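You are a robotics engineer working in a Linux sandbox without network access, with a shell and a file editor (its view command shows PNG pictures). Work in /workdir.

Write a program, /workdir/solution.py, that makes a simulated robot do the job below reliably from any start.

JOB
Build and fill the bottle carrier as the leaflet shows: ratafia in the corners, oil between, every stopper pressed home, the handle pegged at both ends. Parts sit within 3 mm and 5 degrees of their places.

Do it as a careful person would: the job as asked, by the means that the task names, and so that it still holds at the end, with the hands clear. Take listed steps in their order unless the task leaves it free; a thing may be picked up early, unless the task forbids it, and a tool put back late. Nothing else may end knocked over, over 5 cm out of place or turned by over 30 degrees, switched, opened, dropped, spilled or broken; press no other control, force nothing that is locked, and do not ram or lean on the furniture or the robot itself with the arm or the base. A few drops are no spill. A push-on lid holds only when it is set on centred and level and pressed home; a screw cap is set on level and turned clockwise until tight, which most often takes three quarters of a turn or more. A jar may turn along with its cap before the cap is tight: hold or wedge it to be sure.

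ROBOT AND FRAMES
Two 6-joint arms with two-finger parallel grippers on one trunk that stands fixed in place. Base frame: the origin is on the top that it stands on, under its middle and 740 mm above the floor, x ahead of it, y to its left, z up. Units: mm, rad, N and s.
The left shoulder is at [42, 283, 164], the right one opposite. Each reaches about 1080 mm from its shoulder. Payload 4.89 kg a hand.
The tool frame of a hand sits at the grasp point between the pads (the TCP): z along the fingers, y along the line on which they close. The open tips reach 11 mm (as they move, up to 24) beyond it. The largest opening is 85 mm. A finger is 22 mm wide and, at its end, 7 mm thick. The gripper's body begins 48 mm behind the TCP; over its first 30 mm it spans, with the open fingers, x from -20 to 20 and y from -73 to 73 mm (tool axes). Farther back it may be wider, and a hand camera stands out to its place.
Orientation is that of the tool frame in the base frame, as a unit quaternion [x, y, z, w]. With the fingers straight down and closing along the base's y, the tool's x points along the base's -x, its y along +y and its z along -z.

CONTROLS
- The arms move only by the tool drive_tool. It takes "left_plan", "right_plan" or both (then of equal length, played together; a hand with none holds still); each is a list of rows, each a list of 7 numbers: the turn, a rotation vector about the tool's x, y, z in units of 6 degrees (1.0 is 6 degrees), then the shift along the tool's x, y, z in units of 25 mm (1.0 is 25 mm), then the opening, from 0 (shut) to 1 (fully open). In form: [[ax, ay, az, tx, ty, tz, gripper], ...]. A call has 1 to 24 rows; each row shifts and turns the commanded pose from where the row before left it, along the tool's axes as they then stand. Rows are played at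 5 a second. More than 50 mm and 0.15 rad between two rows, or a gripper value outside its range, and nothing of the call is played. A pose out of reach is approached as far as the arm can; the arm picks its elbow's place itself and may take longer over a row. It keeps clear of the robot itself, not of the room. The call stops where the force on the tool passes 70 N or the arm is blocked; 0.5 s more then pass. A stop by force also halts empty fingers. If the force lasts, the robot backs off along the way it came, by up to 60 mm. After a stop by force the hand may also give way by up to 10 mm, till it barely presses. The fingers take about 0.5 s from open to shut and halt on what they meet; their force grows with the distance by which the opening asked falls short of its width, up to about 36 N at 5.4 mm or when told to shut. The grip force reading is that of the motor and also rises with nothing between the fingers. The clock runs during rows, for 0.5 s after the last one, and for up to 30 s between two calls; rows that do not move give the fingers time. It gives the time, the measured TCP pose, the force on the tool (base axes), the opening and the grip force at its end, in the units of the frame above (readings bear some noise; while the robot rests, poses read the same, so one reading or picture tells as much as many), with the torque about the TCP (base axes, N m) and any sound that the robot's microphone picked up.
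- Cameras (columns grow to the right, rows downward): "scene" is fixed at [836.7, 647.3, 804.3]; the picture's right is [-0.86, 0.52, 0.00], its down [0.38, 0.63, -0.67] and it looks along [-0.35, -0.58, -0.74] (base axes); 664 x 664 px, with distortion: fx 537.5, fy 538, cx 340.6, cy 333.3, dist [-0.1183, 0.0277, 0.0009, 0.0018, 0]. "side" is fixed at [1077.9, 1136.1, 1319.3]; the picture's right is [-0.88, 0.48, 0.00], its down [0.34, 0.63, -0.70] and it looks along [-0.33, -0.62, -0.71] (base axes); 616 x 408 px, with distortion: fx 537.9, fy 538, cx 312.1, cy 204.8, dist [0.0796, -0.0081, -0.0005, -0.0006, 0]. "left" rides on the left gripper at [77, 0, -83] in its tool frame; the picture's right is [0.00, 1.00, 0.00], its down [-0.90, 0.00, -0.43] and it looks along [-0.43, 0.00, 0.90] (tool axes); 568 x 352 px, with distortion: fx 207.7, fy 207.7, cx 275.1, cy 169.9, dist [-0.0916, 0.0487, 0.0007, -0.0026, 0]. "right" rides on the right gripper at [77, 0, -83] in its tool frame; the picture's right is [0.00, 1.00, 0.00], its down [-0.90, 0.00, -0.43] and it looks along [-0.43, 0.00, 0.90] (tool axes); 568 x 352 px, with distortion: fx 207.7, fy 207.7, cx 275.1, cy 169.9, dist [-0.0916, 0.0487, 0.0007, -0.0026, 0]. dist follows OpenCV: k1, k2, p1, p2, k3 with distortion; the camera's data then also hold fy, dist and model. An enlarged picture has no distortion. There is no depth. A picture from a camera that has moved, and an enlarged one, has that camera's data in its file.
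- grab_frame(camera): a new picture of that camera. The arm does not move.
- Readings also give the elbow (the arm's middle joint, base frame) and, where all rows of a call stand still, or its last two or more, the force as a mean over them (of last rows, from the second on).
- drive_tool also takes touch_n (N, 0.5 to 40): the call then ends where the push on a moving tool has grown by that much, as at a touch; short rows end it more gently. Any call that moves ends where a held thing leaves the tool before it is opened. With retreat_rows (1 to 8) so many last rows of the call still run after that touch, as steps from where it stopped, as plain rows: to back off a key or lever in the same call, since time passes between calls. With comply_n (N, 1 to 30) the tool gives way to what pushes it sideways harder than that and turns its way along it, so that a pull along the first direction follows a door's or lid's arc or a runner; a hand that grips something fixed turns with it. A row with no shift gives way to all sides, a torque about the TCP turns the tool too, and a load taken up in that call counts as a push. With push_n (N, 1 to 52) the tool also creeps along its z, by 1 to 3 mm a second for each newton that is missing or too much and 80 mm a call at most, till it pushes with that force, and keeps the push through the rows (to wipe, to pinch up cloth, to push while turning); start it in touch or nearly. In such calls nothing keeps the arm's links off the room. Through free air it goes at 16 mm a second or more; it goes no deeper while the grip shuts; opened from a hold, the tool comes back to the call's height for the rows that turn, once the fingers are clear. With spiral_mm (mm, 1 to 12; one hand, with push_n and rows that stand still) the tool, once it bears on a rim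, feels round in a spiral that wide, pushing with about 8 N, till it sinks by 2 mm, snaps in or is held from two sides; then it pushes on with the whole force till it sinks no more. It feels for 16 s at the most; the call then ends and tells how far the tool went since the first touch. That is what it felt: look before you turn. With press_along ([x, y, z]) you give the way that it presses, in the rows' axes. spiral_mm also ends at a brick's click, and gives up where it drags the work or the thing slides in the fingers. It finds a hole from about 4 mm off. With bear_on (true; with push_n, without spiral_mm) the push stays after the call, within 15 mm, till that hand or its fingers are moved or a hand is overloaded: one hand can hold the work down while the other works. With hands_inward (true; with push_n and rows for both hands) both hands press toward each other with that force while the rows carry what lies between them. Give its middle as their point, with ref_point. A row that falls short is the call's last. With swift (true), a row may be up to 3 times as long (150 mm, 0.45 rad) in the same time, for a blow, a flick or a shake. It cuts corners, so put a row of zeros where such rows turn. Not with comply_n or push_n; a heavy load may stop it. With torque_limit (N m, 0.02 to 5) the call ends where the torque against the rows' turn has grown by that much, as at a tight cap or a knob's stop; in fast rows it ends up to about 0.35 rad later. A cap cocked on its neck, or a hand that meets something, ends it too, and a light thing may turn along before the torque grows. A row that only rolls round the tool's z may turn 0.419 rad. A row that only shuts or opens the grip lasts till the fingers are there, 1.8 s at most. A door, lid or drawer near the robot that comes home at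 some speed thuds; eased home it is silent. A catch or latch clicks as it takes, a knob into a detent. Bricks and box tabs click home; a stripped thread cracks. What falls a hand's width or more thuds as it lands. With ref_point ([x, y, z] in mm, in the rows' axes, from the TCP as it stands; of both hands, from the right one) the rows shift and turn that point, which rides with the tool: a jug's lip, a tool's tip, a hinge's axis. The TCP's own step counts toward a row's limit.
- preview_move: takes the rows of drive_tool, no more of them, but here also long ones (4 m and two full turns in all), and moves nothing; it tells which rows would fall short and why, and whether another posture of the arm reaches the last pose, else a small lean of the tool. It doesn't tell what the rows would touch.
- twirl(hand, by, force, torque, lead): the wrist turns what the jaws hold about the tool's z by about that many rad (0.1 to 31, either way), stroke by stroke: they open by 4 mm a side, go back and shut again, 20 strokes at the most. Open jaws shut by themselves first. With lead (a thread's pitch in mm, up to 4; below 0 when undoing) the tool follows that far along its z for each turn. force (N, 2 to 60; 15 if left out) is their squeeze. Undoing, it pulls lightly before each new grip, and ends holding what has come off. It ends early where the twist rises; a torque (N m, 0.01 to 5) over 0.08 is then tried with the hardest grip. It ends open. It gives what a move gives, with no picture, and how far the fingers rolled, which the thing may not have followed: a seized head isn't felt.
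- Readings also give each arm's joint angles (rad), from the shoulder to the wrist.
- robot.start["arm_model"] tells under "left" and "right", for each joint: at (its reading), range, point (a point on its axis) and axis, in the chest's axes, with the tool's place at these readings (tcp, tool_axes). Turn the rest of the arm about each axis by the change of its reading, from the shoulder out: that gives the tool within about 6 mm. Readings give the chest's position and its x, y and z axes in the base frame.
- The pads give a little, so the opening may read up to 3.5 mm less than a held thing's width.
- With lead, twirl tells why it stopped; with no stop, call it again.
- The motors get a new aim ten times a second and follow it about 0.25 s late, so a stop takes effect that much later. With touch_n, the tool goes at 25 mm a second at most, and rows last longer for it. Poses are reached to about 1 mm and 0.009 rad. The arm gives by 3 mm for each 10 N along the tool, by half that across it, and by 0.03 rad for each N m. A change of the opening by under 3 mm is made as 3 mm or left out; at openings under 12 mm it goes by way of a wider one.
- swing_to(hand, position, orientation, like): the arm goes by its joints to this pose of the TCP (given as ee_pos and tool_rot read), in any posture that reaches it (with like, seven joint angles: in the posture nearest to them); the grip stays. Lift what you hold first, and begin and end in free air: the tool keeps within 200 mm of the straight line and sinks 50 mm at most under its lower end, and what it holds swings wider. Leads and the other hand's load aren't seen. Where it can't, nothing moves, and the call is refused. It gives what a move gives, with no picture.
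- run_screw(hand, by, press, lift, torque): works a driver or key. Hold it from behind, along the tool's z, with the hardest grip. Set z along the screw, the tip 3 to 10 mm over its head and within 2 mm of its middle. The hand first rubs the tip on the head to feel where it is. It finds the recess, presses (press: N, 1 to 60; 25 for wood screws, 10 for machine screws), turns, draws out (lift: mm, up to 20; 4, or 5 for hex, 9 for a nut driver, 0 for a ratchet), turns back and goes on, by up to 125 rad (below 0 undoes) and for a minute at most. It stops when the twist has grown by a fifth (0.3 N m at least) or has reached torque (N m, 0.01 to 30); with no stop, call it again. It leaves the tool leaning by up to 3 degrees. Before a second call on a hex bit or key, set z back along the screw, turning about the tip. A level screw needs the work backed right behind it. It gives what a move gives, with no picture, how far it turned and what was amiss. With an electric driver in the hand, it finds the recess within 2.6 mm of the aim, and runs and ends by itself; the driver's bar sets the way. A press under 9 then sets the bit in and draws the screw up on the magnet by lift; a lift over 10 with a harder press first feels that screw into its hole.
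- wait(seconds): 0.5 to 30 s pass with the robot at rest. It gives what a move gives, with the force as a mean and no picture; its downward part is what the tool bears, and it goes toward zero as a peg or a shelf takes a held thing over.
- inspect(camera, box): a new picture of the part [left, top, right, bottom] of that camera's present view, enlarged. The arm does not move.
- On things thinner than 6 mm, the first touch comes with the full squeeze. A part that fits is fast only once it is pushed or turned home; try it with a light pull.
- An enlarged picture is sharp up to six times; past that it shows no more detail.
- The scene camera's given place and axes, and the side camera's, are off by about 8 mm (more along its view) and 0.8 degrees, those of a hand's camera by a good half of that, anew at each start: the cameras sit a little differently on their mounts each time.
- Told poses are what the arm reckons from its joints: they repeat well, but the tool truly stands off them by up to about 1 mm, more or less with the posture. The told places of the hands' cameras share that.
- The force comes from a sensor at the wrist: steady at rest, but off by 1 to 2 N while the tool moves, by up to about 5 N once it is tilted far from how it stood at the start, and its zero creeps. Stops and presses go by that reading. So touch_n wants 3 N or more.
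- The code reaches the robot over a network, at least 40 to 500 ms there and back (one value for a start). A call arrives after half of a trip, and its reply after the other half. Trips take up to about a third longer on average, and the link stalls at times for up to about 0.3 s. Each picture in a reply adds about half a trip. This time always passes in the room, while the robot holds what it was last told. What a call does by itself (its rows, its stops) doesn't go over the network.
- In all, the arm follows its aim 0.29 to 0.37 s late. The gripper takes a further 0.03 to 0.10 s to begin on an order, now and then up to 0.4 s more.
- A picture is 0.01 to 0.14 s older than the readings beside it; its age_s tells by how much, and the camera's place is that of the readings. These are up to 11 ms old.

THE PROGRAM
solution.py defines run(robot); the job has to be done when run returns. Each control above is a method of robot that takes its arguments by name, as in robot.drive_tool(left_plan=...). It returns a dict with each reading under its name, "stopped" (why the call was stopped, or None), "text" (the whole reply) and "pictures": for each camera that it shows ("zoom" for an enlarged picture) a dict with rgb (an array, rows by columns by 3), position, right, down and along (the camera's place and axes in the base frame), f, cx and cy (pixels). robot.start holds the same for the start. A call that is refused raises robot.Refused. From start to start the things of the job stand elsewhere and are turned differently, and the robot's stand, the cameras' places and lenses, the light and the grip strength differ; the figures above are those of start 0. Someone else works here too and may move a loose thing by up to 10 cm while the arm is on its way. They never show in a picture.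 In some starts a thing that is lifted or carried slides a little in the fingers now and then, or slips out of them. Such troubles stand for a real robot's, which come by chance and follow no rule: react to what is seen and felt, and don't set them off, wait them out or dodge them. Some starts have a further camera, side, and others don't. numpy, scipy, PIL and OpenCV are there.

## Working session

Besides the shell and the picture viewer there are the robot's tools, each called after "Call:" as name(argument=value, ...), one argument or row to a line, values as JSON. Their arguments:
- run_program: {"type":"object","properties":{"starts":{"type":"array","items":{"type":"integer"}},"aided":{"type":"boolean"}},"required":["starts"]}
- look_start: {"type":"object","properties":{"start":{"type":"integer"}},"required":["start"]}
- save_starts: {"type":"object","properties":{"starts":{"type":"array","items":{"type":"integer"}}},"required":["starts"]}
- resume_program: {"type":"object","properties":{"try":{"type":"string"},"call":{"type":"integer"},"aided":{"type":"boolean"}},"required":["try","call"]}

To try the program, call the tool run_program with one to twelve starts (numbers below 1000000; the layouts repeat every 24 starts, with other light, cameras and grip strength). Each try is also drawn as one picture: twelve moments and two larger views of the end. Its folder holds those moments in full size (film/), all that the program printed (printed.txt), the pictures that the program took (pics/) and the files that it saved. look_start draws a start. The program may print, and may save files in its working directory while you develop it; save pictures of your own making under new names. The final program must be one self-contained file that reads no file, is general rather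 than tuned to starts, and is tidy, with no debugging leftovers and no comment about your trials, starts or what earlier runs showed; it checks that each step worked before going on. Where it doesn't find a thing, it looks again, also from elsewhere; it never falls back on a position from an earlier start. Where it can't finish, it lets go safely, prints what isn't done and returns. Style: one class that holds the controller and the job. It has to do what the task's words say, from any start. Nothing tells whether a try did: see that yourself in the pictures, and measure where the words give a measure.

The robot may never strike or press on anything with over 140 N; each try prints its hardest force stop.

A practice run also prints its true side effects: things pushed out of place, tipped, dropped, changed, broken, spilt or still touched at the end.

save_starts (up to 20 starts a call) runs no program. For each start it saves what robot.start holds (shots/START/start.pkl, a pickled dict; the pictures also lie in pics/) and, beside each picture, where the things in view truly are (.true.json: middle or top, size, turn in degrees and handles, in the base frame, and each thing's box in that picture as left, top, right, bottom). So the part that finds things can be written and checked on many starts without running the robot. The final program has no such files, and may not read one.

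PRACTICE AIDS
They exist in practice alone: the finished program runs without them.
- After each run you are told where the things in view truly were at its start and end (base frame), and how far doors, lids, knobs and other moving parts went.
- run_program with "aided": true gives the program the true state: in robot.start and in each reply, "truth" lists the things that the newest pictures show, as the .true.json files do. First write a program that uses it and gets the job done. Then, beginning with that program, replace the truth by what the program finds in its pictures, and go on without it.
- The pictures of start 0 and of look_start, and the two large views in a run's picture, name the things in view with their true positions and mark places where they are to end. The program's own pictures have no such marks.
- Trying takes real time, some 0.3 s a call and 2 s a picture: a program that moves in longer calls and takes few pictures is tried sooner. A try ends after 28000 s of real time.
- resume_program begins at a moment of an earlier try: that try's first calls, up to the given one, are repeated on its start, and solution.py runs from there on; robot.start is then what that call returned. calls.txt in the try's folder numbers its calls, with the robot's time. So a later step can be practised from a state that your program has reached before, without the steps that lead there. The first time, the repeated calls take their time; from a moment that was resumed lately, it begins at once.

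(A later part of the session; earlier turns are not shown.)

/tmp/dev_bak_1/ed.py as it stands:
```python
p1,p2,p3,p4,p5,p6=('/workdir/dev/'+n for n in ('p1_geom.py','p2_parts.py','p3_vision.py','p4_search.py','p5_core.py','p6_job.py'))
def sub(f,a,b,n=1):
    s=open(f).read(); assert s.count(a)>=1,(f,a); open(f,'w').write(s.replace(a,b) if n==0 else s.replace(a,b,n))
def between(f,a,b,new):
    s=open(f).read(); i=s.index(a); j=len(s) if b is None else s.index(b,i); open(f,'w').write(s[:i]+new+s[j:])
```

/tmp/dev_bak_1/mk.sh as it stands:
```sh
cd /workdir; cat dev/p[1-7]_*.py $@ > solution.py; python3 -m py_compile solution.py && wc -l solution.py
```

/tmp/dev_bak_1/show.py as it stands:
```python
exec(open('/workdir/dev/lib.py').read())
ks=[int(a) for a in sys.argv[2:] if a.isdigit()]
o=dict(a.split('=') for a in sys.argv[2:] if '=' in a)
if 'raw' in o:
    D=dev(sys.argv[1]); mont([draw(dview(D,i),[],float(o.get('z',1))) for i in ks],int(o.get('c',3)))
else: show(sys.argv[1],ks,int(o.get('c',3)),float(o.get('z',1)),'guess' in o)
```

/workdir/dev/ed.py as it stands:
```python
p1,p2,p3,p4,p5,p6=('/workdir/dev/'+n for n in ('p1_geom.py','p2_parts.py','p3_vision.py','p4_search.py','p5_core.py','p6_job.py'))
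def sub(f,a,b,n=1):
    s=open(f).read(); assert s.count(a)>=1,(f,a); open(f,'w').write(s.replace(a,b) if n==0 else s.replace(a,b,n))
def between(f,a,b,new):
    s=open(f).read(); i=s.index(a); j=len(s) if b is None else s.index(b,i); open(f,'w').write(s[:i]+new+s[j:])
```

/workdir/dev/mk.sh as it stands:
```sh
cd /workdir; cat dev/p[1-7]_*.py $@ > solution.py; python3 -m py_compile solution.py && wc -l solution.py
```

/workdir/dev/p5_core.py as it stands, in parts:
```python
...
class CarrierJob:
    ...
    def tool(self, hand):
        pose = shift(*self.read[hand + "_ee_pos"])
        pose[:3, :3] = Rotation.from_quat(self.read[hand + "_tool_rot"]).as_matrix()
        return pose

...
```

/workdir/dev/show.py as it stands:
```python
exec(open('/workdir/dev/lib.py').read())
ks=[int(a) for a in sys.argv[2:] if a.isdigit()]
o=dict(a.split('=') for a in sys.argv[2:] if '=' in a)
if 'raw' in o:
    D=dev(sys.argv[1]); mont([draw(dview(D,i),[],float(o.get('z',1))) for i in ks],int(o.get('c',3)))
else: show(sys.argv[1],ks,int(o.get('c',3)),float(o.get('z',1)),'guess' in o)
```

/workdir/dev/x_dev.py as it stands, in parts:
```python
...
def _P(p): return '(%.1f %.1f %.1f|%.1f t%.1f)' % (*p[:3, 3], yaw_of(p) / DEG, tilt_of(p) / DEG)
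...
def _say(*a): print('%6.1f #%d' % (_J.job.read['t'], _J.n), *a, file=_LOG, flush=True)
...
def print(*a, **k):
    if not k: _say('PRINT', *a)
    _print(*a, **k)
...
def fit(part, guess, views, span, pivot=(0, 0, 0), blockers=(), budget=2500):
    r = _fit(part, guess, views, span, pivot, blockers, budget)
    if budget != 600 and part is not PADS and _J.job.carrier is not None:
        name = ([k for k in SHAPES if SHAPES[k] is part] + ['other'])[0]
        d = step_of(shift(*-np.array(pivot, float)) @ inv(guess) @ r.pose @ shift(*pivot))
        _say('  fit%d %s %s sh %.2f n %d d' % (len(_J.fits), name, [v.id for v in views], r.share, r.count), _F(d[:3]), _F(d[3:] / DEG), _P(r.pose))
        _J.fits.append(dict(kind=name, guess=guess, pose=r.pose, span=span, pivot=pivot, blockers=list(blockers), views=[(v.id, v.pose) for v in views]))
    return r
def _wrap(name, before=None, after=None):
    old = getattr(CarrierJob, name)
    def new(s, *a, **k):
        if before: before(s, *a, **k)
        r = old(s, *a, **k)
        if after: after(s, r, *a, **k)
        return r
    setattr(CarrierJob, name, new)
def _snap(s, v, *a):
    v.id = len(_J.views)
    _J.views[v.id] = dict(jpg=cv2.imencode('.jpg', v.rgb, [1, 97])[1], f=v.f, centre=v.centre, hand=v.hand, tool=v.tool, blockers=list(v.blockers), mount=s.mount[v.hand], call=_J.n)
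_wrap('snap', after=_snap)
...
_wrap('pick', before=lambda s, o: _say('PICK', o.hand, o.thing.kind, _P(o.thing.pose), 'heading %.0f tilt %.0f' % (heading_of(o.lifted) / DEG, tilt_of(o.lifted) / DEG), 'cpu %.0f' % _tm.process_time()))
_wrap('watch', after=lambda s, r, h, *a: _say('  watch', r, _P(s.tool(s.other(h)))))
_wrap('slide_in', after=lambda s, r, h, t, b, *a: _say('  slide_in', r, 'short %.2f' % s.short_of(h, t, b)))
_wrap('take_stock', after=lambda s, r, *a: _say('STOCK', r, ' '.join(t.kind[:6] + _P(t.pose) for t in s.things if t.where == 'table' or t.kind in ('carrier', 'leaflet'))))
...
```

```bash
cd /workdir; cat > /tmp/e.py <<'E'
exec(open('/workdir/dev/ed.py').read())
f='/workdir/dev/x_dev.py'
sub(f,'''        if before: before(s, *a, **k)
        r = old(s, *a, **k)
        if after: after(s, r, *a, **k)
''','''        try:
            if before: before(s, *a, **k)
        except Exception as e: _say('LOGERR', name, e)
        r = old(s, *a, **k)
        try:
            if after: after(s, r, *a, **k)
        except Exception as e: _say('LOGERR', name, e)
''')
sub(f,"after=lambda s, r, h, t, b, *a: _say('  slide_in'","after=lambda s, r, h, t, b, *a, **k: _say('  slide_in'")
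sub(f,"_wrap('watch'","_wrap('spiral', after=lambda s, r, h, *a: _say('  SPIRAL', _P(s.tool(h)), [l for l in s.read['text'].split('\\n') if not l.startswith(('left_', 'right_', 't:', 'chest'))]))\n_wrap('set_down', before=lambda s, h, p: _say('SETDOWN', h, _P(p)))\n_wrap('watch'")
E
python3 /tmp/e.py; sh dev/mk.sh dev/x_dev.py; grep -vE "w 85.0|CHECK" runs/032_start25/log.txt | cut -c1-230 | head -50
```

```text
1842 solution.py
  65.2 #33 STOCK True leafle(278.2 -110.8 0.0|-3.1 t0.0) carrie(415.5 -69.3 0.0|5.7 t0.0) handle(474.4 356.0 12.0|7.4 t0.0) long d(383.4 -305.3 12.0|72.7 t0.0) short (426.4 -318.9 12.0|72.6 t0.0) short (469.4 -331.9 12.0|72.7 t0.0
  65.2 #33 PICK right carrier (415.5 -69.3 0.0|5.7 t0.0) heading 6 tilt 0 cpu 28
  93.4 #34   drive right {} w 26 -> 26.0 (409.9 -256.0 509.6|-179.9 t0.2) F [0.3 0.6 -0.5]  
  99.1 #36   fit0 carrier [18] sh 0.90 n 404 d [-0.1 -0.3 0.0] [0.0 0.0 0.0] (415.5 -69.6 0.0|5.7 t0.0)
 108.3 #41   settle [-0.2 0.1 -0.2][0.1 -0.1 0.5][0.2 -0.1 -0.4] [-0.04 -0.03 0.05] [-0.01 0.11 0.23]
 110.1 #42   drive right {'touch_n': 6} w None -> 26.0 (409.9 -15.1 75.7|-174.0 t0.1) F [0.2 -0.3 0.9] stopped in row 6 (right hand): TOU 
 110.1 #42 PRINT Trouble: the fingers met something on the way to the carrier
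 178.4 #70 STOCK True leafle(278.0 -111.4 0.0|-3.0 t0.0) carrie(475.3 -29.4 0.0|10.7 t0.0) handle(474.6 356.1 12.0|7.4 t0.0) long d(383.5 -305.3 12.0|72.7 t0.0) short (426.4 -318.6 12.0|72.7 t0.0) short (469.5 -331.9 12.0|72.7 t0.
 178.4 #70 PICK right carrier (475.3 -29.4 0.0|10.7 t0.0) heading 11 tilt 0 cpu 48
 198.1 #71   drive right {} w 26 -> 26.0 (409.8 -256.2 509.4|-179.8 t0.0) F [0.6 0.3 0.1]  
 203.3 #73   fit1 carrier [31] sh 0.97 n 432 d [-0.2 0.2 0.0] [0.0 0.0 0.1] (475.1 -29.2 0.0|10.7 t0.0)
 209.3 #76   settle [-0.4 -0.6 0.4] [-0.15 0.29 0.06] [0.12 -0.10 -0.16]
 211.5 #77   drive right {'touch_n': 6} w None -> 26.0 (485.5 -82.9 60.5|-169.4 t0.2) F [0.2 0.3 -0.1]  
 211.5 #77   settle  [0.28 0.16 0.26] [0.12 -0.10 -0.16]
 213.1 #78   drive right {} w 0 -> 8.1 (485.4 -82.9 60.5|-169.4 t0.1) F [0.3 0.3 0.1]  
 219.4 #81   settle  [-0.07 -0.17 -0.00] [0.21 0.19 0.10]
 222.9 #82   drive right {'touch_n': 4} w None -> 8.1 (563.4 -75.6 60.5|-149.4 t0.3) F [0.8 1.0 -1.6] stopped in row 14 (right hand): TO 
 224.5 #83   drive right {} w 26 -> 26.4 (563.4 -75.6 60.5|-149.4 t0.3) F [0.9 0.7 0.5]  
 229.9 #86   fit2 carrier [32] sh 0.95 n 430 d [0.2 -0.2 0.0] [0.0 0.0 -0.1] (535.6 -28.7 0.0|30.7 t0.0)
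 229.9 #86 PICK right long divider (383.5 -305.3 12.0|72.7 t0.0) heading -107 tilt 0 cpu 50
 233.2 #87   drive right {} w 22 -> 22.4 (563.1 -75.6 210.1|-149.4 t0.3) F [0.0 0.4 -0.1]  
 240.2 #90   fit3 long divider [33] sh 0.99 n 359 d [-0.5 -0.6 0.0] [-0.2 -0.0 -0.1] (383.9 -305.9 12.0|72.6 t0.2)
 244.4 #92   settle  [0.35 -0.17 -0.16] [-0.20 0.16 -0.22]
 246.6 #93   drive right {'touch_n': 6} w None -> 22.4 (398.3 -259.4 62.5|72.4 t0.2) F [0.4 -0.9 0.0]  
 246.6 #93   settle  [0.29 -0.04 -0.66] [-0.20 0.16 -0.22]
 248.3 #94   drive right {} w 0 -> 4.8 (398.3 -259.4 62.5|72.4 t0.2) F [0.6 -0.8 0.2]  
 264.7 #98   watch True (410.7 41.7 286.2|150.1 t30.0)
 264.7 #99   fit4 carrier [34] sh 0.99 n 318 d [0.2 -0.2 0.0] [0.0 0.0 -0.0] (535.9 -28.8 0.0|30.6 t0.0)
 264.7 #101   fit5 carrier [36] sh 0.95 n 363 d [0.5 0.2 -0.2] [0.0 -0.0 -0.0] (536.2 -28.4 -0.2|30.6 t0.0)
 264.7 #101   fit6 long divider [35, 36] sh 0.83 n 362 d [-0.5 0.3 0.1] [0.0 -4.3 -0.5] (534.0 -30.5 76.8|-149.9 t4.2)
 267.6 #103   fit7 carrier [37] sh 0.97 n 309 d [-0.3 -0.1 0.0] [0.0 0.0 0.0] (535.7 -29.0 0.0|30.7 t0.0)
 267.6 #105   fit8 carrier [39] sh 0.95 n 355 d [0.6 0.3 -0.2] [-0.0 -0.0 -0.1] (536.0 -28.5 -0.2|30.6 t0.0)
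 267.6 #105   fit9 long divider [38, 39] sh 0.86 n 373 d [0.3 0.3 -0.1] [-0.0 -0.2 -0.1] (535.6 -29.1 64.9|-149.4 t0.2)
 277.1 #110   settle [0.1 0.3 -0.3][-0.6 0.3 0.3][-0.0 -1.1 -0.5] [-0.42 0.19 -0.30] [0.01 0.28 -0.09]
 279.1 #111   drive right {'touch_n': 4} w None -> 4.8 (492.2 -54.3 103.2|-149.1 t4.9) F [-0.4 -0.4 0.2]  
 282.6 #112   drive right {'touch_n': 6} w None -> 4.8 (492.7 -54.5 57.5|-149.1 t4.9) F [0.0 0.1 0.7] stopped in row 14 (right hand): TO 
 282.6 #112 Traceback (most recent call last):
  File "solution.py", line 1833, in run
    j.work()
    ~~~~~~^^
  File "solution.py", line 1751, in work
    while not self.attempt(self.lift_hands, self.survey, self.build):
              ~~~~~~~~~~~~^^^^^^^^^^^^^^^^^^^^^^^^^^^^^^^^^^^^^^^^^^
  File "solution.py", line 1742, in attempt
    step()
    ~~~~^^
  File "solution.py", line 1729, in build
    self.fill(seat)
    ~~~~~~~~~^^^^^^
  File "solution.py", line 1797, in new
```

Call:
run_program(
  starts=[48,49,50,56,58,63],
)

```text
start 48: the program ran to its end; ended at 1629 s after 598 calls; force stops 0; side effects: none; picture: runs/033_start48/film.png
truly, at the start (base frame, mm): wooden bottle carrier middle [457.0, 30.0, 29.0], turned 80.0 degrees; long divider middle [364.0, -179.0, 37.0], turned 71.0 degrees; short divider middle [448.0, -209.0, 37.0], turned 71.0 degrees; short divider middle [406.0, -194.0, 37.0], turned 71.0 degrees; small ratafia bottle middle [586.0, -118.0, 63.0], turned 41.0 degrees; small oil bottle middle [594.0, -231.0, 63.0], turned 72.0 degrees; small ratafia bottle middle [538.0, -306.0, 63.0], turned 177.0 degrees; small ratafia bottle middle [525.0, 221.0, 63.0], turned 115.0 degrees; small oil bottle middle [497.0, 336.0, 63.0], turned -22.0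 degrees; small ratafia bottle middle [600.0, 235.0, 63.0], turned 90.0 degrees; carrier handle middle [412.0, 441.0, 100.0], turned -178.0 degrees; handle peg middle [640.0, 25.0, 9.0], turned -91.0 degrees; handle peg middle [565.0, 114.0, 9.0], turned 103.0 degrees; cork stopper middle [418.0, 221.0, 21.0], turned 94.0 degrees; cork stopper middle [415.0, 269.0, 21.0], turned 94.0 degrees; cork stopper middle [412.0, 317.0, 21.0], turned 94.0 degrees
truly, at the end (base frame, mm): wooden bottle carrier middle [476.0, -30.0, 29.0], turned 60.0 degrees; long divider middle [477.0, -30.0, 31.0], turned 60.0 degrees; short divider middle [490.0, -7.0, 31.0], turned -30.0 degrees; short divider middle [464.0, -53.0, 31.0], turned -30.0 degrees; small ratafia bottle middle [527.0, 3.0, 69.0], turned 41.0 degrees; small oil bottle middle [455.0, -16.0, 69.0], turned 102.0 degrees; small ratafia bottle middle [480.0, 29.0, 69.0], turned -122.0 degrees; small ratafia bottle middle [475.0, -91.0, 69.0], turned -4.0 degrees; small oil bottle middle [499.0, -43.0, 69.0], turned 68.0 degrees; small ratafia bottle middle [428.0, -63.0, 69.0], turned 60.0 degrees; carrier handle middle [397.0, 455.0, 100.0], turned -111.0 degrees; handle peg middle [640.0, 25.0, 9.0], turned -91.0 degrees; handle peg middle [565.0, 114.0, 9.0], turned 103.0 degrees; cork stopper middle [499.0, -43.0, 132.0], turned 65.0 degrees; cork stopper middle [527.0, 3.0, 132.0], turned -16.0 degrees; cork stopper middle [475.0, -91.0, 132.0], turned -57.0 degrees
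Trouble: the bottle is not where it should be
Trouble: the handle was not seen in the fingers
Trouble: the handle was not seen in the fingers
Trouble: the handle is not where it should be
Trouble: the handle was not seen in the fingers
Trouble: the handle is not where it should be
Trouble: the handle was not seen in the fingers
Trouble: the handle is not where it should be
Not done: handle not in place; peg not in place; peg not in place

start 49: the program ran to its end; ended at 1716 s after 669 calls; force stops 0; side effects: none; picture: runs/033_start49/film.png
truly, at the start (base frame, mm): wooden bottle carrier middle [416.0, -69.0, 29.0], turned 6.0 degrees; long divider middle [384.0, -306.0, 37.0], turned 73.0 degrees; short divider middle [469.0, -332.0, 37.0], turned 73.0 degrees; short divider middle [427.0, -319.0, 37.0], turned 73.0 degrees; small ratafia bottle middle [419.0, -180.0, 63.0], turned 90.0 degrees; small oil bottle middle [542.0, -290.0, 63.0], turned 114.0 degrees; small ratafia bottle middle [541.0, -382.0, 63.0], turned -135.0 degrees; small ratafia bottle middle [527.0, 74.0, 63.0], turned 106.0 degrees; small oil bottle middle [554.0, 233.0, 63.0], turned 118.0 degrees; small ratafia bottle middle [627.0, 144.0, 63.0], turned 111.0 degrees; carrier handle middle [474.0, 356.0, 100.0], turned -173.0 degrees; handle peg middle [665.0, -59.0, 9.0], turned -60.0 degrees; handle peg middle [612.0, 78.0, 9.0], turned 55.0 degrees; cork stopper middle [457.0, 73.0, 21.0], turned 101.0 degrees; cork stopper middle [447.0, 120.0, 21.0], turned 101.0 degrees; cork stopper middle [438.0, 167.0, 21.0], turned 101.0 degrees
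truly, at the end (base frame, mm): wooden bottle carrier middle [512.0, -51.0, 29.0], turned 36.0 degrees; long divider middle [512.0, -51.0, 31.0], turned -144.0 degrees; short divider middle [491.0, -67.0, 31.0], turned 126.0 degrees; short divider middle [534.0, -35.0, 31.0], turned 126.0 degrees; small ratafia bottle middle [540.0, 1.0, 69.0], turned 67.0 degrees; small oil bottle middle [530.0, -72.0, 69.0], turned 151.0 degrees; small ratafia bottle middle [485.0, -104.0, 69.0], turned -159.0 degrees; small ratafia bottle middle [455.0, -60.0, 69.0], turned 173.0 degrees; small oil bottle middle [498.0, -30.0, 69.0], turned 94.0 degrees; small ratafia bottle middle [571.0, -42.0, 69.0], turned 57.0 degrees; carrier handle middle [512.0, -51.0, 100.0], turned -144.0 degrees; handle peg middle [637.0, 88.0, 9.0], turned 154.0 degrees; handle peg middle [594.0, 9.0, 35.0], turned 37.0 degrees; cork stopper middle [455.0, -60.0, 132.0], turned 177.0 degrees; cork stopper middle [540.0, 1.0, 132.0], turned -157.0 degrees; cork stopper middle [498.0, -30.0, 132.0], turned 177.0 degrees
Trouble: the bottle is not where it should be
Trouble: the left arm has no room for its move
Trouble: the fingers met something on the way to the peg
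Trouble: the fingers met something on the way to the peg
Trouble: the fingers met something on the way to the peg
Trouble: the fingers met something on the way to the peg
Not done: peg not in place

start 50: the program ran to its end; ended at 1258 s after 515 calls; force stops 0; side effects: none; picture: runs/033_start50/film.png
truly, at the start (base frame, mm): wooden bottle carrier middle [448.0, -91.0, 29.0], turned -141.0 degrees; long divider middle [356.0, -345.0, 37.0], turned 96.0 degrees; short divider middle [446.0, -335.0, 37.0], turned 96.0 degrees; short divider middle [401.0, -340.0, 37.0], turned 96.0 degrees; small ratafia bottle middle [513.0, -247.0, 63.0], turned 60.0 degrees; small oil bottle middle [590.0, -350.0, 63.0], turned 50.0 degrees; small ratafia bottle middle [407.0, -476.0, 63.0], turned 111.0 degrees; small ratafia bottle middle [529.0, 58.0, 63.0], turned 81.0 degrees; small oil bottle middle [507.0, 157.0, 63.0], turned 111.0 degrees; small ratafia bottle middle [591.0, 167.0, 63.0], turned 111.0 degrees; carrier handle middle [453.0, 279.0, 100.0], turned 177.0 degrees; handle peg middle [602.0, -78.0, 9.0], turned 117.0 degrees; handle peg middle [663.0, -65.0, 9.0], turned 99.0 degrees; cork stopper middle [391.0, 64.0, 21.0], turned 63.0 degrees; cork stopper middle [413.0, 107.0, 21.0], turned 63.0 degrees; cork stopper middle [435.0, 150.0, 21.0], turned 63.0 degrees
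truly, at the end (base frame, mm): wooden bottle carrier middle [487.0, -73.0, 29.0], turned -130.0 degrees; long divider middle [487.0, -73.0, 31.0], turned -130.0 degrees; short divider middle [504.0, -52.0, 31.0], turned -40.0 degrees; short divider middle [470.0, -93.0, 31.0], turned -40.0 degrees; small ratafia bottle middle [502.0, -15.0, 69.0], turned 79.0 degrees; small oil bottle middle [507.0, -91.0, 69.0], turned -80.0 degrees; small ratafia bottle middle [473.0, -131.0, 69.0], turned -79.0 degrees; small ratafia bottle middle [434.0, -96.0, 69.0], turned 41.0 degrees; small oil bottle middle [467.0, -56.0, 69.0], turned 132.0 degrees; small ratafia bottle middle [542.0, -51.0, 69.0], turned 70.0 degrees; carrier handle middle [487.0, -73.0, 100.0], turned -130.0 degrees; handle peg middle [422.0, -149.0, 35.0], turned -131.0 degrees; handle peg middle [553.0, 4.0, 35.0], turned 49.0 degrees; cork stopper middle [473.0, -131.0, 132.0], turned 62.0 degrees; cork stopper middle [434.0, -96.0, 132.0], turned -168.0 degrees; cork stopper middle [507.0, -91.0, 132.0], turned -17.0 degrees
Trouble: the right arm has no room for its move
The carrier is built and filled.

start 56: the program ran to its end; ended at 1571 s after 677 calls; force stops 0; side effects: none; picture: runs/033_start56/film.png
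truly, at the start (base frame, mm): wooden bottle carrier middle [483.0, -8.0, 29.0], turned 73.0 degrees; long divider middle [351.0, -234.0, 37.0], turned 96.0 degrees; short divider middle [441.0, -225.0, 37.0], turned 96.0 degrees; short divider middle [396.0, -229.0, 37.0], turned 96.0 degrees; small ratafia bottle middle [573.0, -170.0, 63.0], turned -22.0 degrees; small oil bottle middle [646.0, -185.0, 63.0], turned 84.0 degrees; small ratafia bottle middle [568.0, -325.0, 63.0], turned 122.0 degrees; small ratafia bottle middle [493.0, 178.0, 63.0], turned 104.0 degrees; small oil bottle middle [585.0, 280.0, 63.0], turned 102.0 degrees; small ratafia bottle middle [482.0, 246.0, 63.0], turned 89.0 degrees; carrier handle middle [462.0, 415.0, 100.0], turned 164.0 degrees; handle peg middle [618.0, -54.0, 9.0], turned -53.0 degrees; handle peg middle [639.0, 65.0, 9.0], turned 84.0 degrees; cork stopper middle [405.0, 207.0, 21.0], turned 84.0 degrees; cork stopper middle [410.0, 255.0, 21.0], turned 84.0 degrees; cork stopper middle [416.0, 303.0, 21.0], turned 84.0 degrees
truly, at the end (base frame, mm): wooden bottle carrier middle [483.0, -7.0, 29.0], turned 73.0 degrees; long divider middle [483.0, -7.0, 31.0], turned 73.0 degrees; short divider middle [475.0, -32.0, 31.0], turned -17.0 degrees; short divider middle [491.0, 18.0, 31.0], turned 163.0 degrees; small ratafia bottle middle [440.0, -49.0, 69.0], turned -39.0 degrees; small oil bottle middle [509.0, -14.0, 69.0], turned 157.0 degrees; small ratafia bottle middle [491.0, -65.0, 69.0], turned -162.0 degrees; small ratafia bottle middle [522.0, 38.0, 69.0], turned 88.0 degrees; small oil bottle middle [459.0, 0.0, 69.0], turned 55.0 degrees; small ratafia bottle middle [473.0, 51.0, 69.0], turned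 12.0 degrees; carrier handle middle [483.0, -8.0, 100.0], turned 73.0 degrees; handle peg middle [454.0, -102.0, 35.0], turned -107.0 degrees; handle peg middle [512.0, 88.0, 35.0], turned 73.0 degrees; cork stopper middle [440.0, -49.0, 132.0], turned 56.0 degrees; cork stopper middle [522.0, 38.0, 132.0], turned -63.0 degrees; cork stopper middle [459.0, 0.0, 132.0], turned -63.0 degrees
Trouble: the left arm has no room for its move
Trouble: the bottle does not go in
Trouble: no clear way for the left hand
The carrier is built and filled.

start 58: the program ran to its end; ended at 1249 s after 526 calls; force stops 0; side effects: none; picture: runs/033_start58/film.png
truly, at the start (base frame, mm): wooden bottle carrier middle [469.0, -5.0, 29.0], turned 87.0 degrees; long divider middle [347.0, -217.0, 37.0], turned 89.0 degrees; short divider middle [437.0, -219.0, 37.0], turned 89.0 degrees; short divider middle [392.0, -218.0, 37.0], turned 89.0 degrees; small ratafia bottle middle [531.0, -161.0, 63.0], turned 68.0 degrees; small oil bottle middle [624.0, -162.0, 63.0], turned 106.0 degrees; small ratafia bottle middle [428.0, -335.0, 63.0], turned -20.0 degrees; small ratafia bottle middle [497.0, 165.0, 63.0], turned 83.0 degrees; small oil bottle middle [593.0, 279.0, 63.0], turned 89.0 degrees; small ratafia bottle middle [493.0, 284.0, 63.0], turned 109.0 degrees; carrier handle middle [328.0, 332.0, 100.0], turned 180.0 degrees; handle peg middle [628.0, 18.0, 9.0], turned -164.0 degrees; handle peg middle [587.0, 134.0, 9.0], turned 86.0 degrees; cork stopper middle [401.0, 152.0, 21.0], turned 89.0 degrees; cork stopper middle [402.0, 200.0, 21.0], turned 89.0 degrees; cork stopper middle [403.0, 248.0, 21.0], turned 89.0 degrees
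truly, at the end (base frame, mm): wooden bottle carrier middle [460.0, -8.0, 29.0], turned 81.0 degrees; long divider middle [460.0, -8.0, 31.0], turned 81.0 degrees; short divider middle [464.0, 19.0, 31.0], turned 171.0 degrees; short divider middle [456.0, -34.0, 31.0], turned 171.0 degrees; small ratafia bottle middle [426.0, -56.0, 69.0], turned 120.0 degrees; small oil bottle middle [487.0, -12.0, 69.0], turned 127.0 degrees; small ratafia bottle middle [494.0, 41.0, 69.0], turned 61.0 degrees; small ratafia bottle middle [479.0, -65.0, 69.0], turned 74.0 degrees; small oil bottle middle [436.0, -6.0, 69.0], turned 50.0 degrees; small ratafia bottle middle [442.0, 48.0, 69.0], turned 40.0 degrees; carrier handle middle [460.0, -8.0, 100.0], turned -99.0 degrees; handle peg middle [445.0, -107.0, 35.0], turned -99.0 degrees; handle peg middle [476.0, 90.0, 35.0], turned 81.0 degrees; cork stopper middle [494.0, 41.0, 132.0], turned 70.0 degrees; cork stopper middle [442.0, 48.0, 132.0], turned -50.0 degrees; cork stopper middle [436.0, -6.0, 132.0], turned -51.0 degrees
The carrier is built and filled.

start 63: the program ran to its end; ended at 1572 s after 621 calls; force stops 0; side effects: none; picture: runs/033_start63/film.png
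truly, at the start (base frame, mm): wooden bottle carrier middle [190.0, 0.0, 29.0], turned -90.0 degrees; long divider middle [331.0, 218.0, 37.0], turned -72.0 degrees; short divider middle [245.0, 191.0, 37.0], turned -72.0 degrees; short divider middle [288.0, 205.0, 37.0], turned -72.0 degrees; small ratafia bottle middle [62.0, 181.0, 63.0], turned -112.0 degrees; small oil bottle middle [141.0, 147.0, 63.0], turned -22.0 degrees; small ratafia bottle middle [167.0, 336.0, 63.0], turned -52.0 degrees; small ratafia bottle middle [168.0, -140.0, 63.0], turned -97.0 degrees; small oil bottle middle [142.0, -238.0, 63.0], turned -36.0 degrees; small ratafia bottle middle [21.0, -182.0, 63.0], turned -86.0 degrees; carrier handle middle [277.0, -398.0, 100.0], turned -16.0 degrees; handle peg middle [71.0, 58.0, 9.0], turned -55.0 degrees; handle peg middle [91.0, -111.0, 9.0], turned -119.0 degrees; cork stopper middle [315.0, -149.0, 21.0], turned -112.0 degrees; cork stopper middle [297.0, -194.0, 21.0], turned -112.0 degrees; cork stopper middle [279.0, -238.0, 21.0], turned -112.0 degrees
truly, at the end (base frame, mm): wooden bottle carrier middle [213.0, -4.0, 29.0], turned -91.0 degrees; long divider middle [213.0, -4.0, 31.0], turned -91.0 degrees; short divider middle [212.0, -30.0, 31.0], turned -1.0 degrees; short divider middle [213.0, 23.0, 31.0], turned -1.0 degrees; small ratafia bottle middle [241.0, 49.0, 69.0], turned -83.0 degrees; small oil bottle middle [241.0, -3.0, 69.0], turned 67.0 degrees; small ratafia bottle middle [239.0, -57.0, 69.0], turned -23.0 degrees; small ratafia bottle middle [187.0, 51.0, 69.0], turned -99.0 degrees; small oil bottle middle [186.0, -2.0, 69.0], turned 84.0 degrees; small ratafia bottle middle [187.0, -56.0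, 69.0], turned -146.0 degrees; carrier handle middle [213.0, -3.0, 100.0], turned 89.0 degrees; handle peg middle [28.0, 100.0, 9.0], turned 36.0 degrees; handle peg middle [214.0, 96.0, 35.0], turned 90.0 degrees; cork stopper middle [239.0, -57.0, 132.0], turned -103.0 degrees; cork stopper middle [241.0, 49.0, 132.0], turned -103.0 degrees; cork stopper middle [241.0, -3.0, 132.0], turned -153.0 degrees
Trouble: the left hand did not get where it was sent: None
Trouble: the left arm has no room for its move
Trouble: the left hand did not get where it was sent: None
Trouble: the left hand did not get where it was sent: None
Not done: peg not in place
```

```bash
cd /workdir; ls runs/033_start48; awk '/PICK .* handle/{f=1} f' runs/033_start48/log.txt | grep -vE "w 85.0" | cut -c1-170 | head -42; grep -B6 "bottle is not" runs/033_start48/log.txt | cut -c1-170;  grep -B6 "bottle is not" runs/033_start49/log.txt | cut -c1-170
```

```text
calls.txt
dev.pkl
film
film.png
log.txt
pics
printed.txt
solution.py
1086.5 #423 PICK left handle (412.0 441.1 12.0|1.8 t0.0) heading 17 tilt 45 cpu 136
1095.4 #424   drive left {} w 50 -> 49.6 (474.6 -90.5 213.1|90.0 t0.2) F [-0.5 -0.6 -1.0]  
1101.2 #426   fit60 handle [84] sh 0.91 n 186 d [0.1 0.2 -0.0] [0.1 0.0 -0.0] (412.2 441.3 12.0|1.8 t0.1)
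1110.9 #431   settle [0.3 0.7 0.2][-0.5 -0.2 0.5][0.6 0.2 -0.4] [0.31 0.12 0.36] [0.18 0.11 0.51]
1113.2 #432   drive left {'touch_n': 6} w None -> 49.6 (410.5 434.5 181.8|-178.0 t45.3) F [-0.6 -1.8 -1.6]  
1114.9 #433   settle  [0.19 0.37 0.08] [-0.02 -0.03 -0.14]
1116.6 #434   drive left {} w 0 -> 17.6 (410.6 434.6 181.5|-178.5 t45.0) F [-0.6 -2.3 -0.9]  
1118.9 #435 CHECK
1133.0 #438   fit61 carrier [85] sh 0.96 n 176 d [-0.4 1.2 0.0] [0.0 0.0 0.1] (475.8 -30.0 0.0|60.2 t0.0)
1138.0 #439   drive left {'touch_n': 7} w None -> 17.6 (472.1 -25.5 249.5|60.0 t44.9) F [-0.9 -0.8 2.5]  
1145.8 #441   watch True (598.2 -98.0 279.7|-30.2 t30.0)
1145.8 #442   fit62 carrier [86] sh 0.88 n 169 d [0.5 0.1 0.0] [0.0 0.0 -0.1] (476.0 -29.5 0.0|60.2 t0.0)
1145.8 #444   fit63 carrier [88] sh 0.74 n 280 d [-0.3 -1.2 0.3] [0.1 0.0 0.1] (476.8 -30.4 0.3|60.2 t0.1)
1145.8 #444   fit64 handle [87, 88] sh 0.26 n 110 d [0.2 -0.1 -2.5] [-0.9 -2.1 1.3] (471.7 -33.6 77.4|-118.6 t2.0)
1145.8 #444   fit65 handle [87, 88] sh 0.24 n 108 d [0.6 0.2 -9.6] [3.3 -2.9 1.3] (480.7 -41.8 70.4|-118.6 t4.2)
1145.8 #444 PRINT Trouble: the handle was not seen in the fingers
1145.8 #444 CHECK
1192.5 #460 STOCK True leafle(279.8 88.0 0.0|6.4 t0.0) carrie(476.8 -30.2 0.0|60.2 t0.0) peg(640.0 13.7 9.0|88.6 t0.0) peg(562.9 123.6 9.0|-76.8 t0.0)
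1192.5 #460 CHECK
1198.7 #462   fit66 carrier [95] sh 0.95 n 172 d [0.0 1.0 0.0] [0.0 0.0 0.0] (475.9 -29.7 0.0|60.2 t0.0)
1203.8 #463   drive left {'touch_n': 7} w None -> 17.6 (471.6 -25.6 249.4|60.0 t45.1) F [-0.4 -1.0 2.1]  
1211.7 #465   watch True (597.6 -97.4 278.6|-30.1 t30.1)
1211.7 #466   fit67 carrier [96] sh 0.90 n 164 d [-0.1 0.1 0.0] [0.0 0.0 0.0] (475.7 -29.7 0.0|60.2 t0.0)
1211.7 #468   fit68 carrier [98] sh 0.74 n 280 d [-0.0 -1.3 0.2] [0.1 -0.0 -0.0] (476.8 -30.4 0.2|60.2 t0.1)
1211.7 #468   fit69 handle [97, 98] sh 0.30 n 132 d [0.4 0.0 -2.1] [0.7 -1.4 1.9] (475.3 -35.8 77.6|-117.9 t1.7)
1211.7 #468   fit70 handle [97, 98] sh 0.29 n 131 d [4.0 0.0 -10.4] [1.3 0.3 1.8] (477.4 -35.6 69.4|-118.1 t1.3)
1211.7 #468 PRINT Trouble: the handle was not seen in the fingers
1211.7 #468 CHECK
1217.7 #469 SETDOWN left (412.2 441.3 12.0|1.8 t0.1)
1234.0 #473   settle [-0.5 -0.6 -0.3] [-0.19 0.40 0.11] [-0.24 0.03 0.17]
1237.7 #474   drive left {'touch_n': 4} w None -> 17.6 (410.8 434.8 181.2|-178.4 t44.8) F [0.7 -1.8 -1.0] stopped in row 14 (left hand): TOU 
1239.4 #475   drive left {} w 50 -> 50.4 (410.8 434.8 181.2|-178.4 t44.8) F [0.1 -1.6 -1.2]  
1244.2 #478   fit71 handle [99] sh 0.27 n 72 d [11.5 8.7 -0.1] [0.5 -0.1 7.1] (423.8 449.4 11.9|8.7 t0.5)
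1244.2 #478 PRINT Trouble: the handle is not where it should be
1244.2 #478 CHECK
1321.5 #507 STOCK True leafle(279.8 89.1 0.0|6.5 t0.0) carrie(476.8 -29.9 0.0|60.2 t0.0) handle(408.9 452.1 12.0|16.8 t0.0) peg(562.0 124.6 9.0|-76.5 t0.0) peg(639.7 14.7
1321.5 #507 CHECK
1321.5 #507 PICK left handle (408.9 452.1 12.0|16.8 t0.0) heading 43 tilt 51 cpu 180
1348.8 #508   drive left {} w 50 -> 50.4 (410.2 256.2 509.7|-179.9 t0.3) F [-0.2 -0.4 -0.6]  
1352.9 #510   fit72 handle [112] sh 0.73 n 153 d [0.2 2.8 0.0] [1.1 0.0 -0.2] (408.3 454.8 12.0|16.6 t1.1)
1355.8 #511   settle  [0.28 0.67 -0.17] [0.05 -0.01 -0.10]
1358.1 #512   drive left {'touch_n': 6} w None -> 50.4 (408.3 444.8 180.7|-164.2 t52.4) F [0.2 -1.4 -0.9]  
 294.5 #119   slide_in True short 1.00
 296.1 #120   drive right {} w 17 -> 16.8 (443.1 -41.4 56.5|150.0 t0.1) F [0.1 -0.4 0.3]  
 298.9 #121 CHECK
 298.9 #121 PICK right bottle (595.0 -230.6 0.0|0.0 t0.0) heading -0 tilt 0 cpu 46
 307.6 #123   drive right {} w 42 -> 42.0 (443.2 -41.3 126.6|150.0 t0.1) F [-0.1 -0.1 -0.3]  
 313.0 #125   fit23 bottle [41] sh 0.49 n 99 d [0.0 0.0 0.0] [0.0 0.0 0.0] (595.0 -230.6 0.0|0.0 t0.0)
 313.0 #125 PRINT Trouble: the bottle is not where it should be
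 386.3 #148   slide_in True short 0.63
 388.3 #149   drive left {} w 17 -> 16.8 (471.1 -36.4 60.1|126.4 t29.4) F [-0.2 -0.2 0.4]  
 391.1 #150 CHECK
 391.1 #150 PICK left bottle (553.6 233.3 0.0|0.0 t0.0) heading -0 tilt 0 cpu 60
 398.9 #152   drive left {} w 42 -> 42.0 (471.0 -35.8 126.9|126.2 t29.0) F [-0.7 0.4 0.0]  
 404.8 #154   fit25 bottle [43] sh 0.45 n 91 d [1.0 -0.3 0.0] [0.0 0.0 0.0] (554.6 233.0 0.0|0.0 t0.0)
 404.8 #154 PRINT Trouble: the bottle is not where it should be
```

```bash
cd /workdir; python3 dev/show.py 033_start48 60 64 71 23 c=3 z=1; cp /tmp/m.png /tmp/m1.png
```

```text
(no output)
```

View /tmp/m1.png

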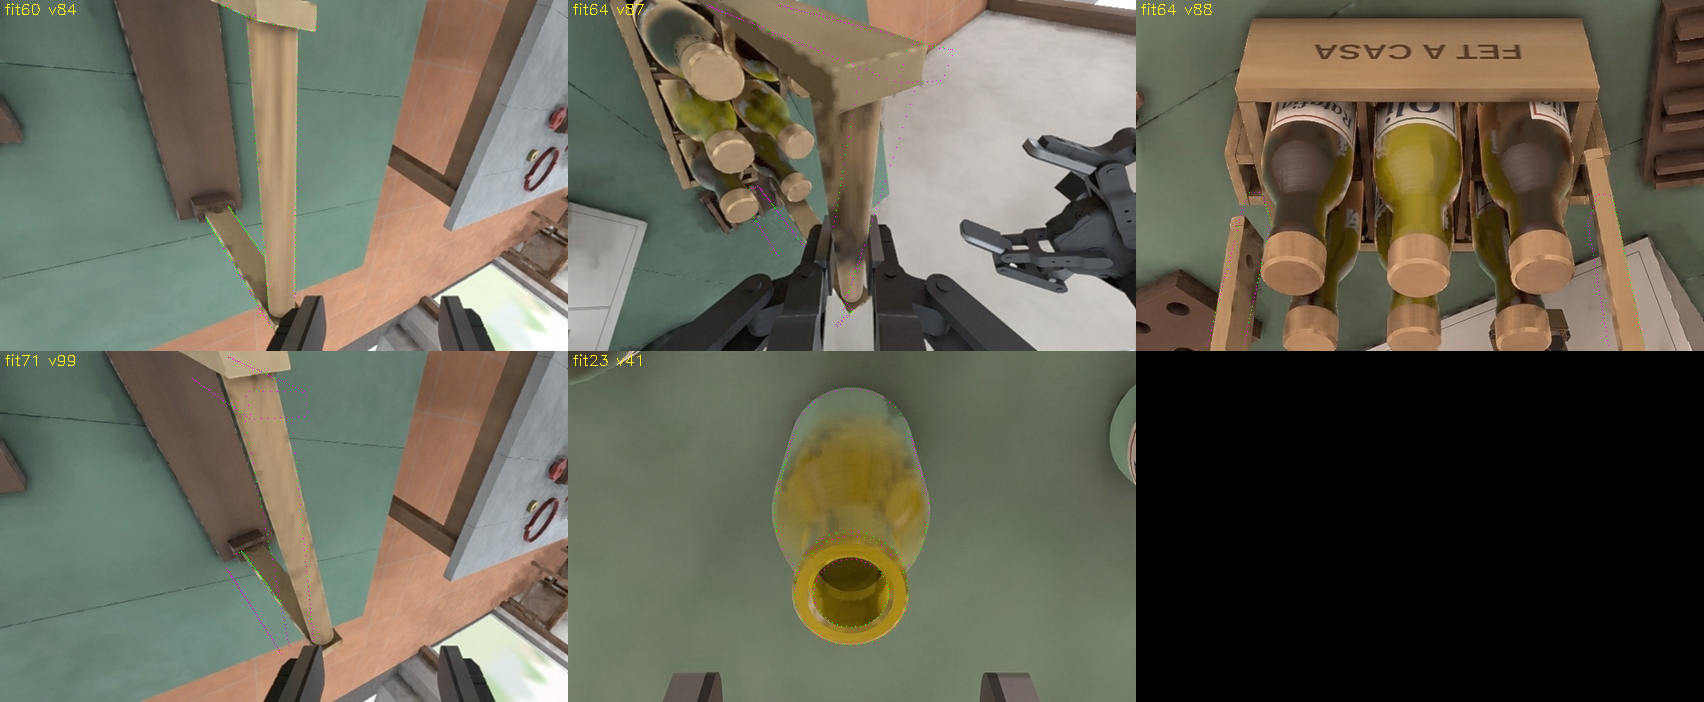

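```bash
cd /workdir; cat > dev/shares.py <<'E'
import re,glob,sys,collections,numpy as np
D=collections.defaultdict(list)
for f in [f for a in sys.argv[1:] for f in glob.glob(f'/workdir/runs/{a}*/log.txt')]:
    for l in open(f):
        m=re.search(r'fit(\d+) (\D+) (\[.*?\]) sh ([\d.]+) n (\d+) d .*\((\S+) (\S+) (\S+)\|',l)
        if m: D[m[2]+(' up' if float(m[8])>13 else '')].append((float(m[4]),int(m[5]),f.split('/')[-2]+':'+m[1]))
for k,v in sorted(D.items()): v.sort(); print(k,len(v),'med %.2f'%v[len(v)//2][0],v[:5],'min n',min(x[1] for x in v))
E
python3 dev/shares.py 029 033; for r in 49 50 56 63; do echo == $r; grep -B7 -A1 "no room for its" runs/033_start$r/log.txt | cut -c1-170; done
```

```text
bottle 52 med 0.61 [(0.45, 91, '033_start49:25'), (0.49, 99, '033_start48:23'), (0.51, 104, '029_start11:36'), (0.53, 108, '033_start49:38'), (0.54, 110, '033_start49:35')] min n 73
bottle up 56 med 0.74 [(0.54, 92, '033_start56:42'), (0.56, 59, '033_start49:43'), (0.59, 98, '033_start56:46'), (0.61, 65, '033_start50:42'), (0.61, 101, '033_start56:44')] min n 59
carrier 233 med 0.92 [(0.54, 183, '033_start49:70'), (0.59, 198, '033_start49:67'), (0.61, 322, '029_start11:33'), (0.62, 68, '033_start48:73'), (0.66, 263, '033_start50:67')] min n 66
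cork 48 med 0.94 [(0.77, 102, '033_start58:47'), (0.79, 104, '033_start56:60'), (0.81, 106, '033_start49:55'), (0.84, 110, '033_start56:57'), (0.85, 111, '033_start49:52')] min n 102
cork up 48 med 0.94 [(0.83, 91, '033_start58:51'), (0.86, 88, '033_start63:42'), (0.86, 88, '033_start63:51'), (0.87, 89, '033_start63:45'), (0.88, 90, '033_start63:48')] min n 75
handle 13 med 0.92 [(0.24, 57, '033_start48:78'), (0.27, 72, '033_start48:71'), (0.3, 72, '033_start48:85'), (0.73, 153, '033_start48:72'), (0.87, 205, '033_start48:79')] min n 57
handle up 22 med 0.90 [(0.14, 47, '033_start48:83'), (0.2, 69, '033_start48:76'), (0.24, 108, '033_start48:65'), (0.26, 110, '033_start48:64'), (0.29, 131, '033_start48:70')] min n 47
long divider 8 med 0.97 [(0.73, 271, '029_start3:0'), (0.89, 328, '033_start58:0'), (0.93, 315, '033_start50:2'), (0.94, 301, '033_start49:2'), (0.97, 350, '033_start63:2')] min n 271
long divider up 20 med 0.86 [(0.36, 140, '033_start58:13'), (0.4, 174, '033_start58:9'), (0.71, 347, '029_start3:3'), (0.71, 355, '033_start50:8'), (0.74, 367, '033_start50:5')] min n 140
other 48 med 0.87 [(0.65, 59, '033_start63:55'), (0.77, 67, '033_start49:48'), (0.79, 71, '033_start63:43'), (0.79, 72, '033_start49:57'), (0.79, 76, '033_start58:58')] min n 59
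other up 12 med 0.72 [(0.63, 27, '033_start50:78'), (0.64, 25, '033_start58:76'), (0.64, 27, '033_start63:72'), (0.65, 31, '029_start11:89'), (0.71, 27, '033_start49:75')] min n 25
peg 36 med 0.93 [(0.74, 103, '033_start58:77'), (0.8, 102, '033_start49:81'), (0.83, 106, '033_start49:78'), (0.83, 115, '033_start58:78'), (0.86, 109, '033_start49:80')] min n 102
peg up 12 med 0.98 [(0.64, 29, '033_start58:81'), (0.84, 36, '033_start56:79'), (0.93, 40, '029_start3:67'), (0.93, 42, '033_start50:77'), (0.96, 43, '033_start56:85')] min n 29
short divider 16 med 0.91 [(0.79, 158, '033_start56:7'), (0.8, 149, '029_start3:14'), (0.83, 156, '033_start63:16'), (0.85, 187, '033_start63:9'), (0.86, 120, '033_start49:9')] min n 120
short divider up 37 med 0.87 [(0.71, 241, '033_start58:28'), (0.75, 267, '033_start50:19'), (0.75, 296, '033_start63:22'), (0.77, 302, '033_start49:15'), (0.8, 234, '033_start50:15')] min n 205
== 49
 766.5 #296   settle  [0.76 -0.19 -0.10] [-0.08 0.11 -0.19]
 768.8 #297   drive left {'touch_n': 6} w None -> 41.6 (542.1 -379.5 122.4|-120.3 t44.9) F [1.4 -1.5 0.6]  
 768.8 #297   settle  [0.54 -0.30 -0.46] [-0.08 0.11 -0.19]
 770.4 #298   drive left {} w 0 -> 24.8 (542.2 -379.4 122.6|-120.3 t44.9) F [2.1 -1.8 1.2]  
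 772.7 #299 CHECK
 781.8 #302   fit42 carrier [72] sh 0.96 n 66 d [-0.4 0.1 0.0] [0.0 0.0 -0.3] (513.5 -49.5 0.0|36.0 t0.0)
 781.8 #303   fit43 bottle [73] sh 0.56 n 59 d [-0.4 -0.2 2.8] [-0.1 0.3 -0.0] (485.9 -103.2 152.6|36.3 t0.3)
 781.8 #303 PRINT Trouble: the left arm has no room for its move
 781.8 #303 CHECK
== 50
 591.0 #235   settle  [0.88 -0.28 -0.83] [-0.14 0.21 0.12]
 593.2 #236   drive right {'touch_n': 6} w None -> 42.1 (405.9 -473.8 122.8|-89.8 t44.8) F [-1.0 -1.5 0.7]  
 593.2 #236   settle  [0.24 -0.18 -0.20] [-0.14 0.21 0.12]
 594.8 #237   drive right {} w 0 -> 24.8 (406.0 -473.7 122.9|-90.0 t44.9) F [-0.5 -1.5 0.9]  
 597.0 #238 CHECK
 618.0 #242   fit39 carrier [57] sh 0.93 n 170 d [-0.7 -1.0 0.0] [0.0 0.0 -0.2] (488.0 -72.7 0.0|49.5 t0.0)
 618.0 #243   fit40 bottle [58] sh 0.68 n 71 d [0.3 -0.1 -1.2] [-0.2 -0.8 -0.0] (473.2 -130.4 147.5|-100.2 t0.8)
 618.0 #243 PRINT Trouble: the right arm has no room for its move
 618.0 #243 CHECK
== 56
 615.6 #259   settle  [-0.30 -0.14 -0.07] [-0.05 0.07 0.19]
 617.6 #260   drive left {'touch_n': 4} w None -> 24.0 (491.5 -66.8 180.6|-106.9 t18.0) F [-0.7 -0.7 -1.7] stopped in row 6 (left hand): TOUC 
 628.0 #266   settle [-0.6 -0.3 -0.4][0.0 -0.2 -0.5][0.8 -0.2 0.4] [-0.77 0.35 -0.13] [0.04 0.14 0.18]
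 630.0 #267   drive left {'touch_n': 4} w None -> 24.0 (492.6 -69.1 180.9|-106.9 t18.0) F [-0.4 -0.8 -1.8] stopped in row 6 (left hand): TOUC 
 631.8 #268   slide_in False short 58.84
 634.1 #270   fit39 carrier [57] sh 0.96 n 257 d [0.7 0.7 0.0] [0.0 0.0 0.1] (482.1 -7.0 0.0|73.0 t0.0)
 634.1 #271   fit40 bottle [58] sh 0.73 n 124 d [-1.0 0.8 1.0] [0.3 4.6 -0.0] (488.2 -75.3 150.7|73.1 t4.5)
 634.1 #271 PRINT Trouble: the left arm has no room for its move
 634.1 #271 CHECK
== 63
1253.8 #509   settle  [0.54 -0.17 -0.11] [-0.08 -0.12 0.20]
1256.0 #510   drive left {'touch_n': 6} w None -> 50.8 (77.6 61.3 26.3|-144.0 t20.1) F [-0.6 0.0 0.5]  
1256.0 #510   settle  [0.52 -0.09 -0.22] [0.03 -0.06 0.19]
1257.8 #511   drive left {} w 0 -> 38.8 (77.7 61.3 26.3|-144.0 t20.1) F [-0.7 0.0 1.2]  
1260.0 #512 CHECK
1260.0 #512 SETDOWN left (36.8 107.9 9.0|-144.5 t0.0)
1277.8 #515   settle  [0.26 -0.44 0.31] [0.03 -0.08 0.18]
1277.8 #515 PRINT Trouble: the left arm has no room for its move
1277.8 #515 CHECK
```

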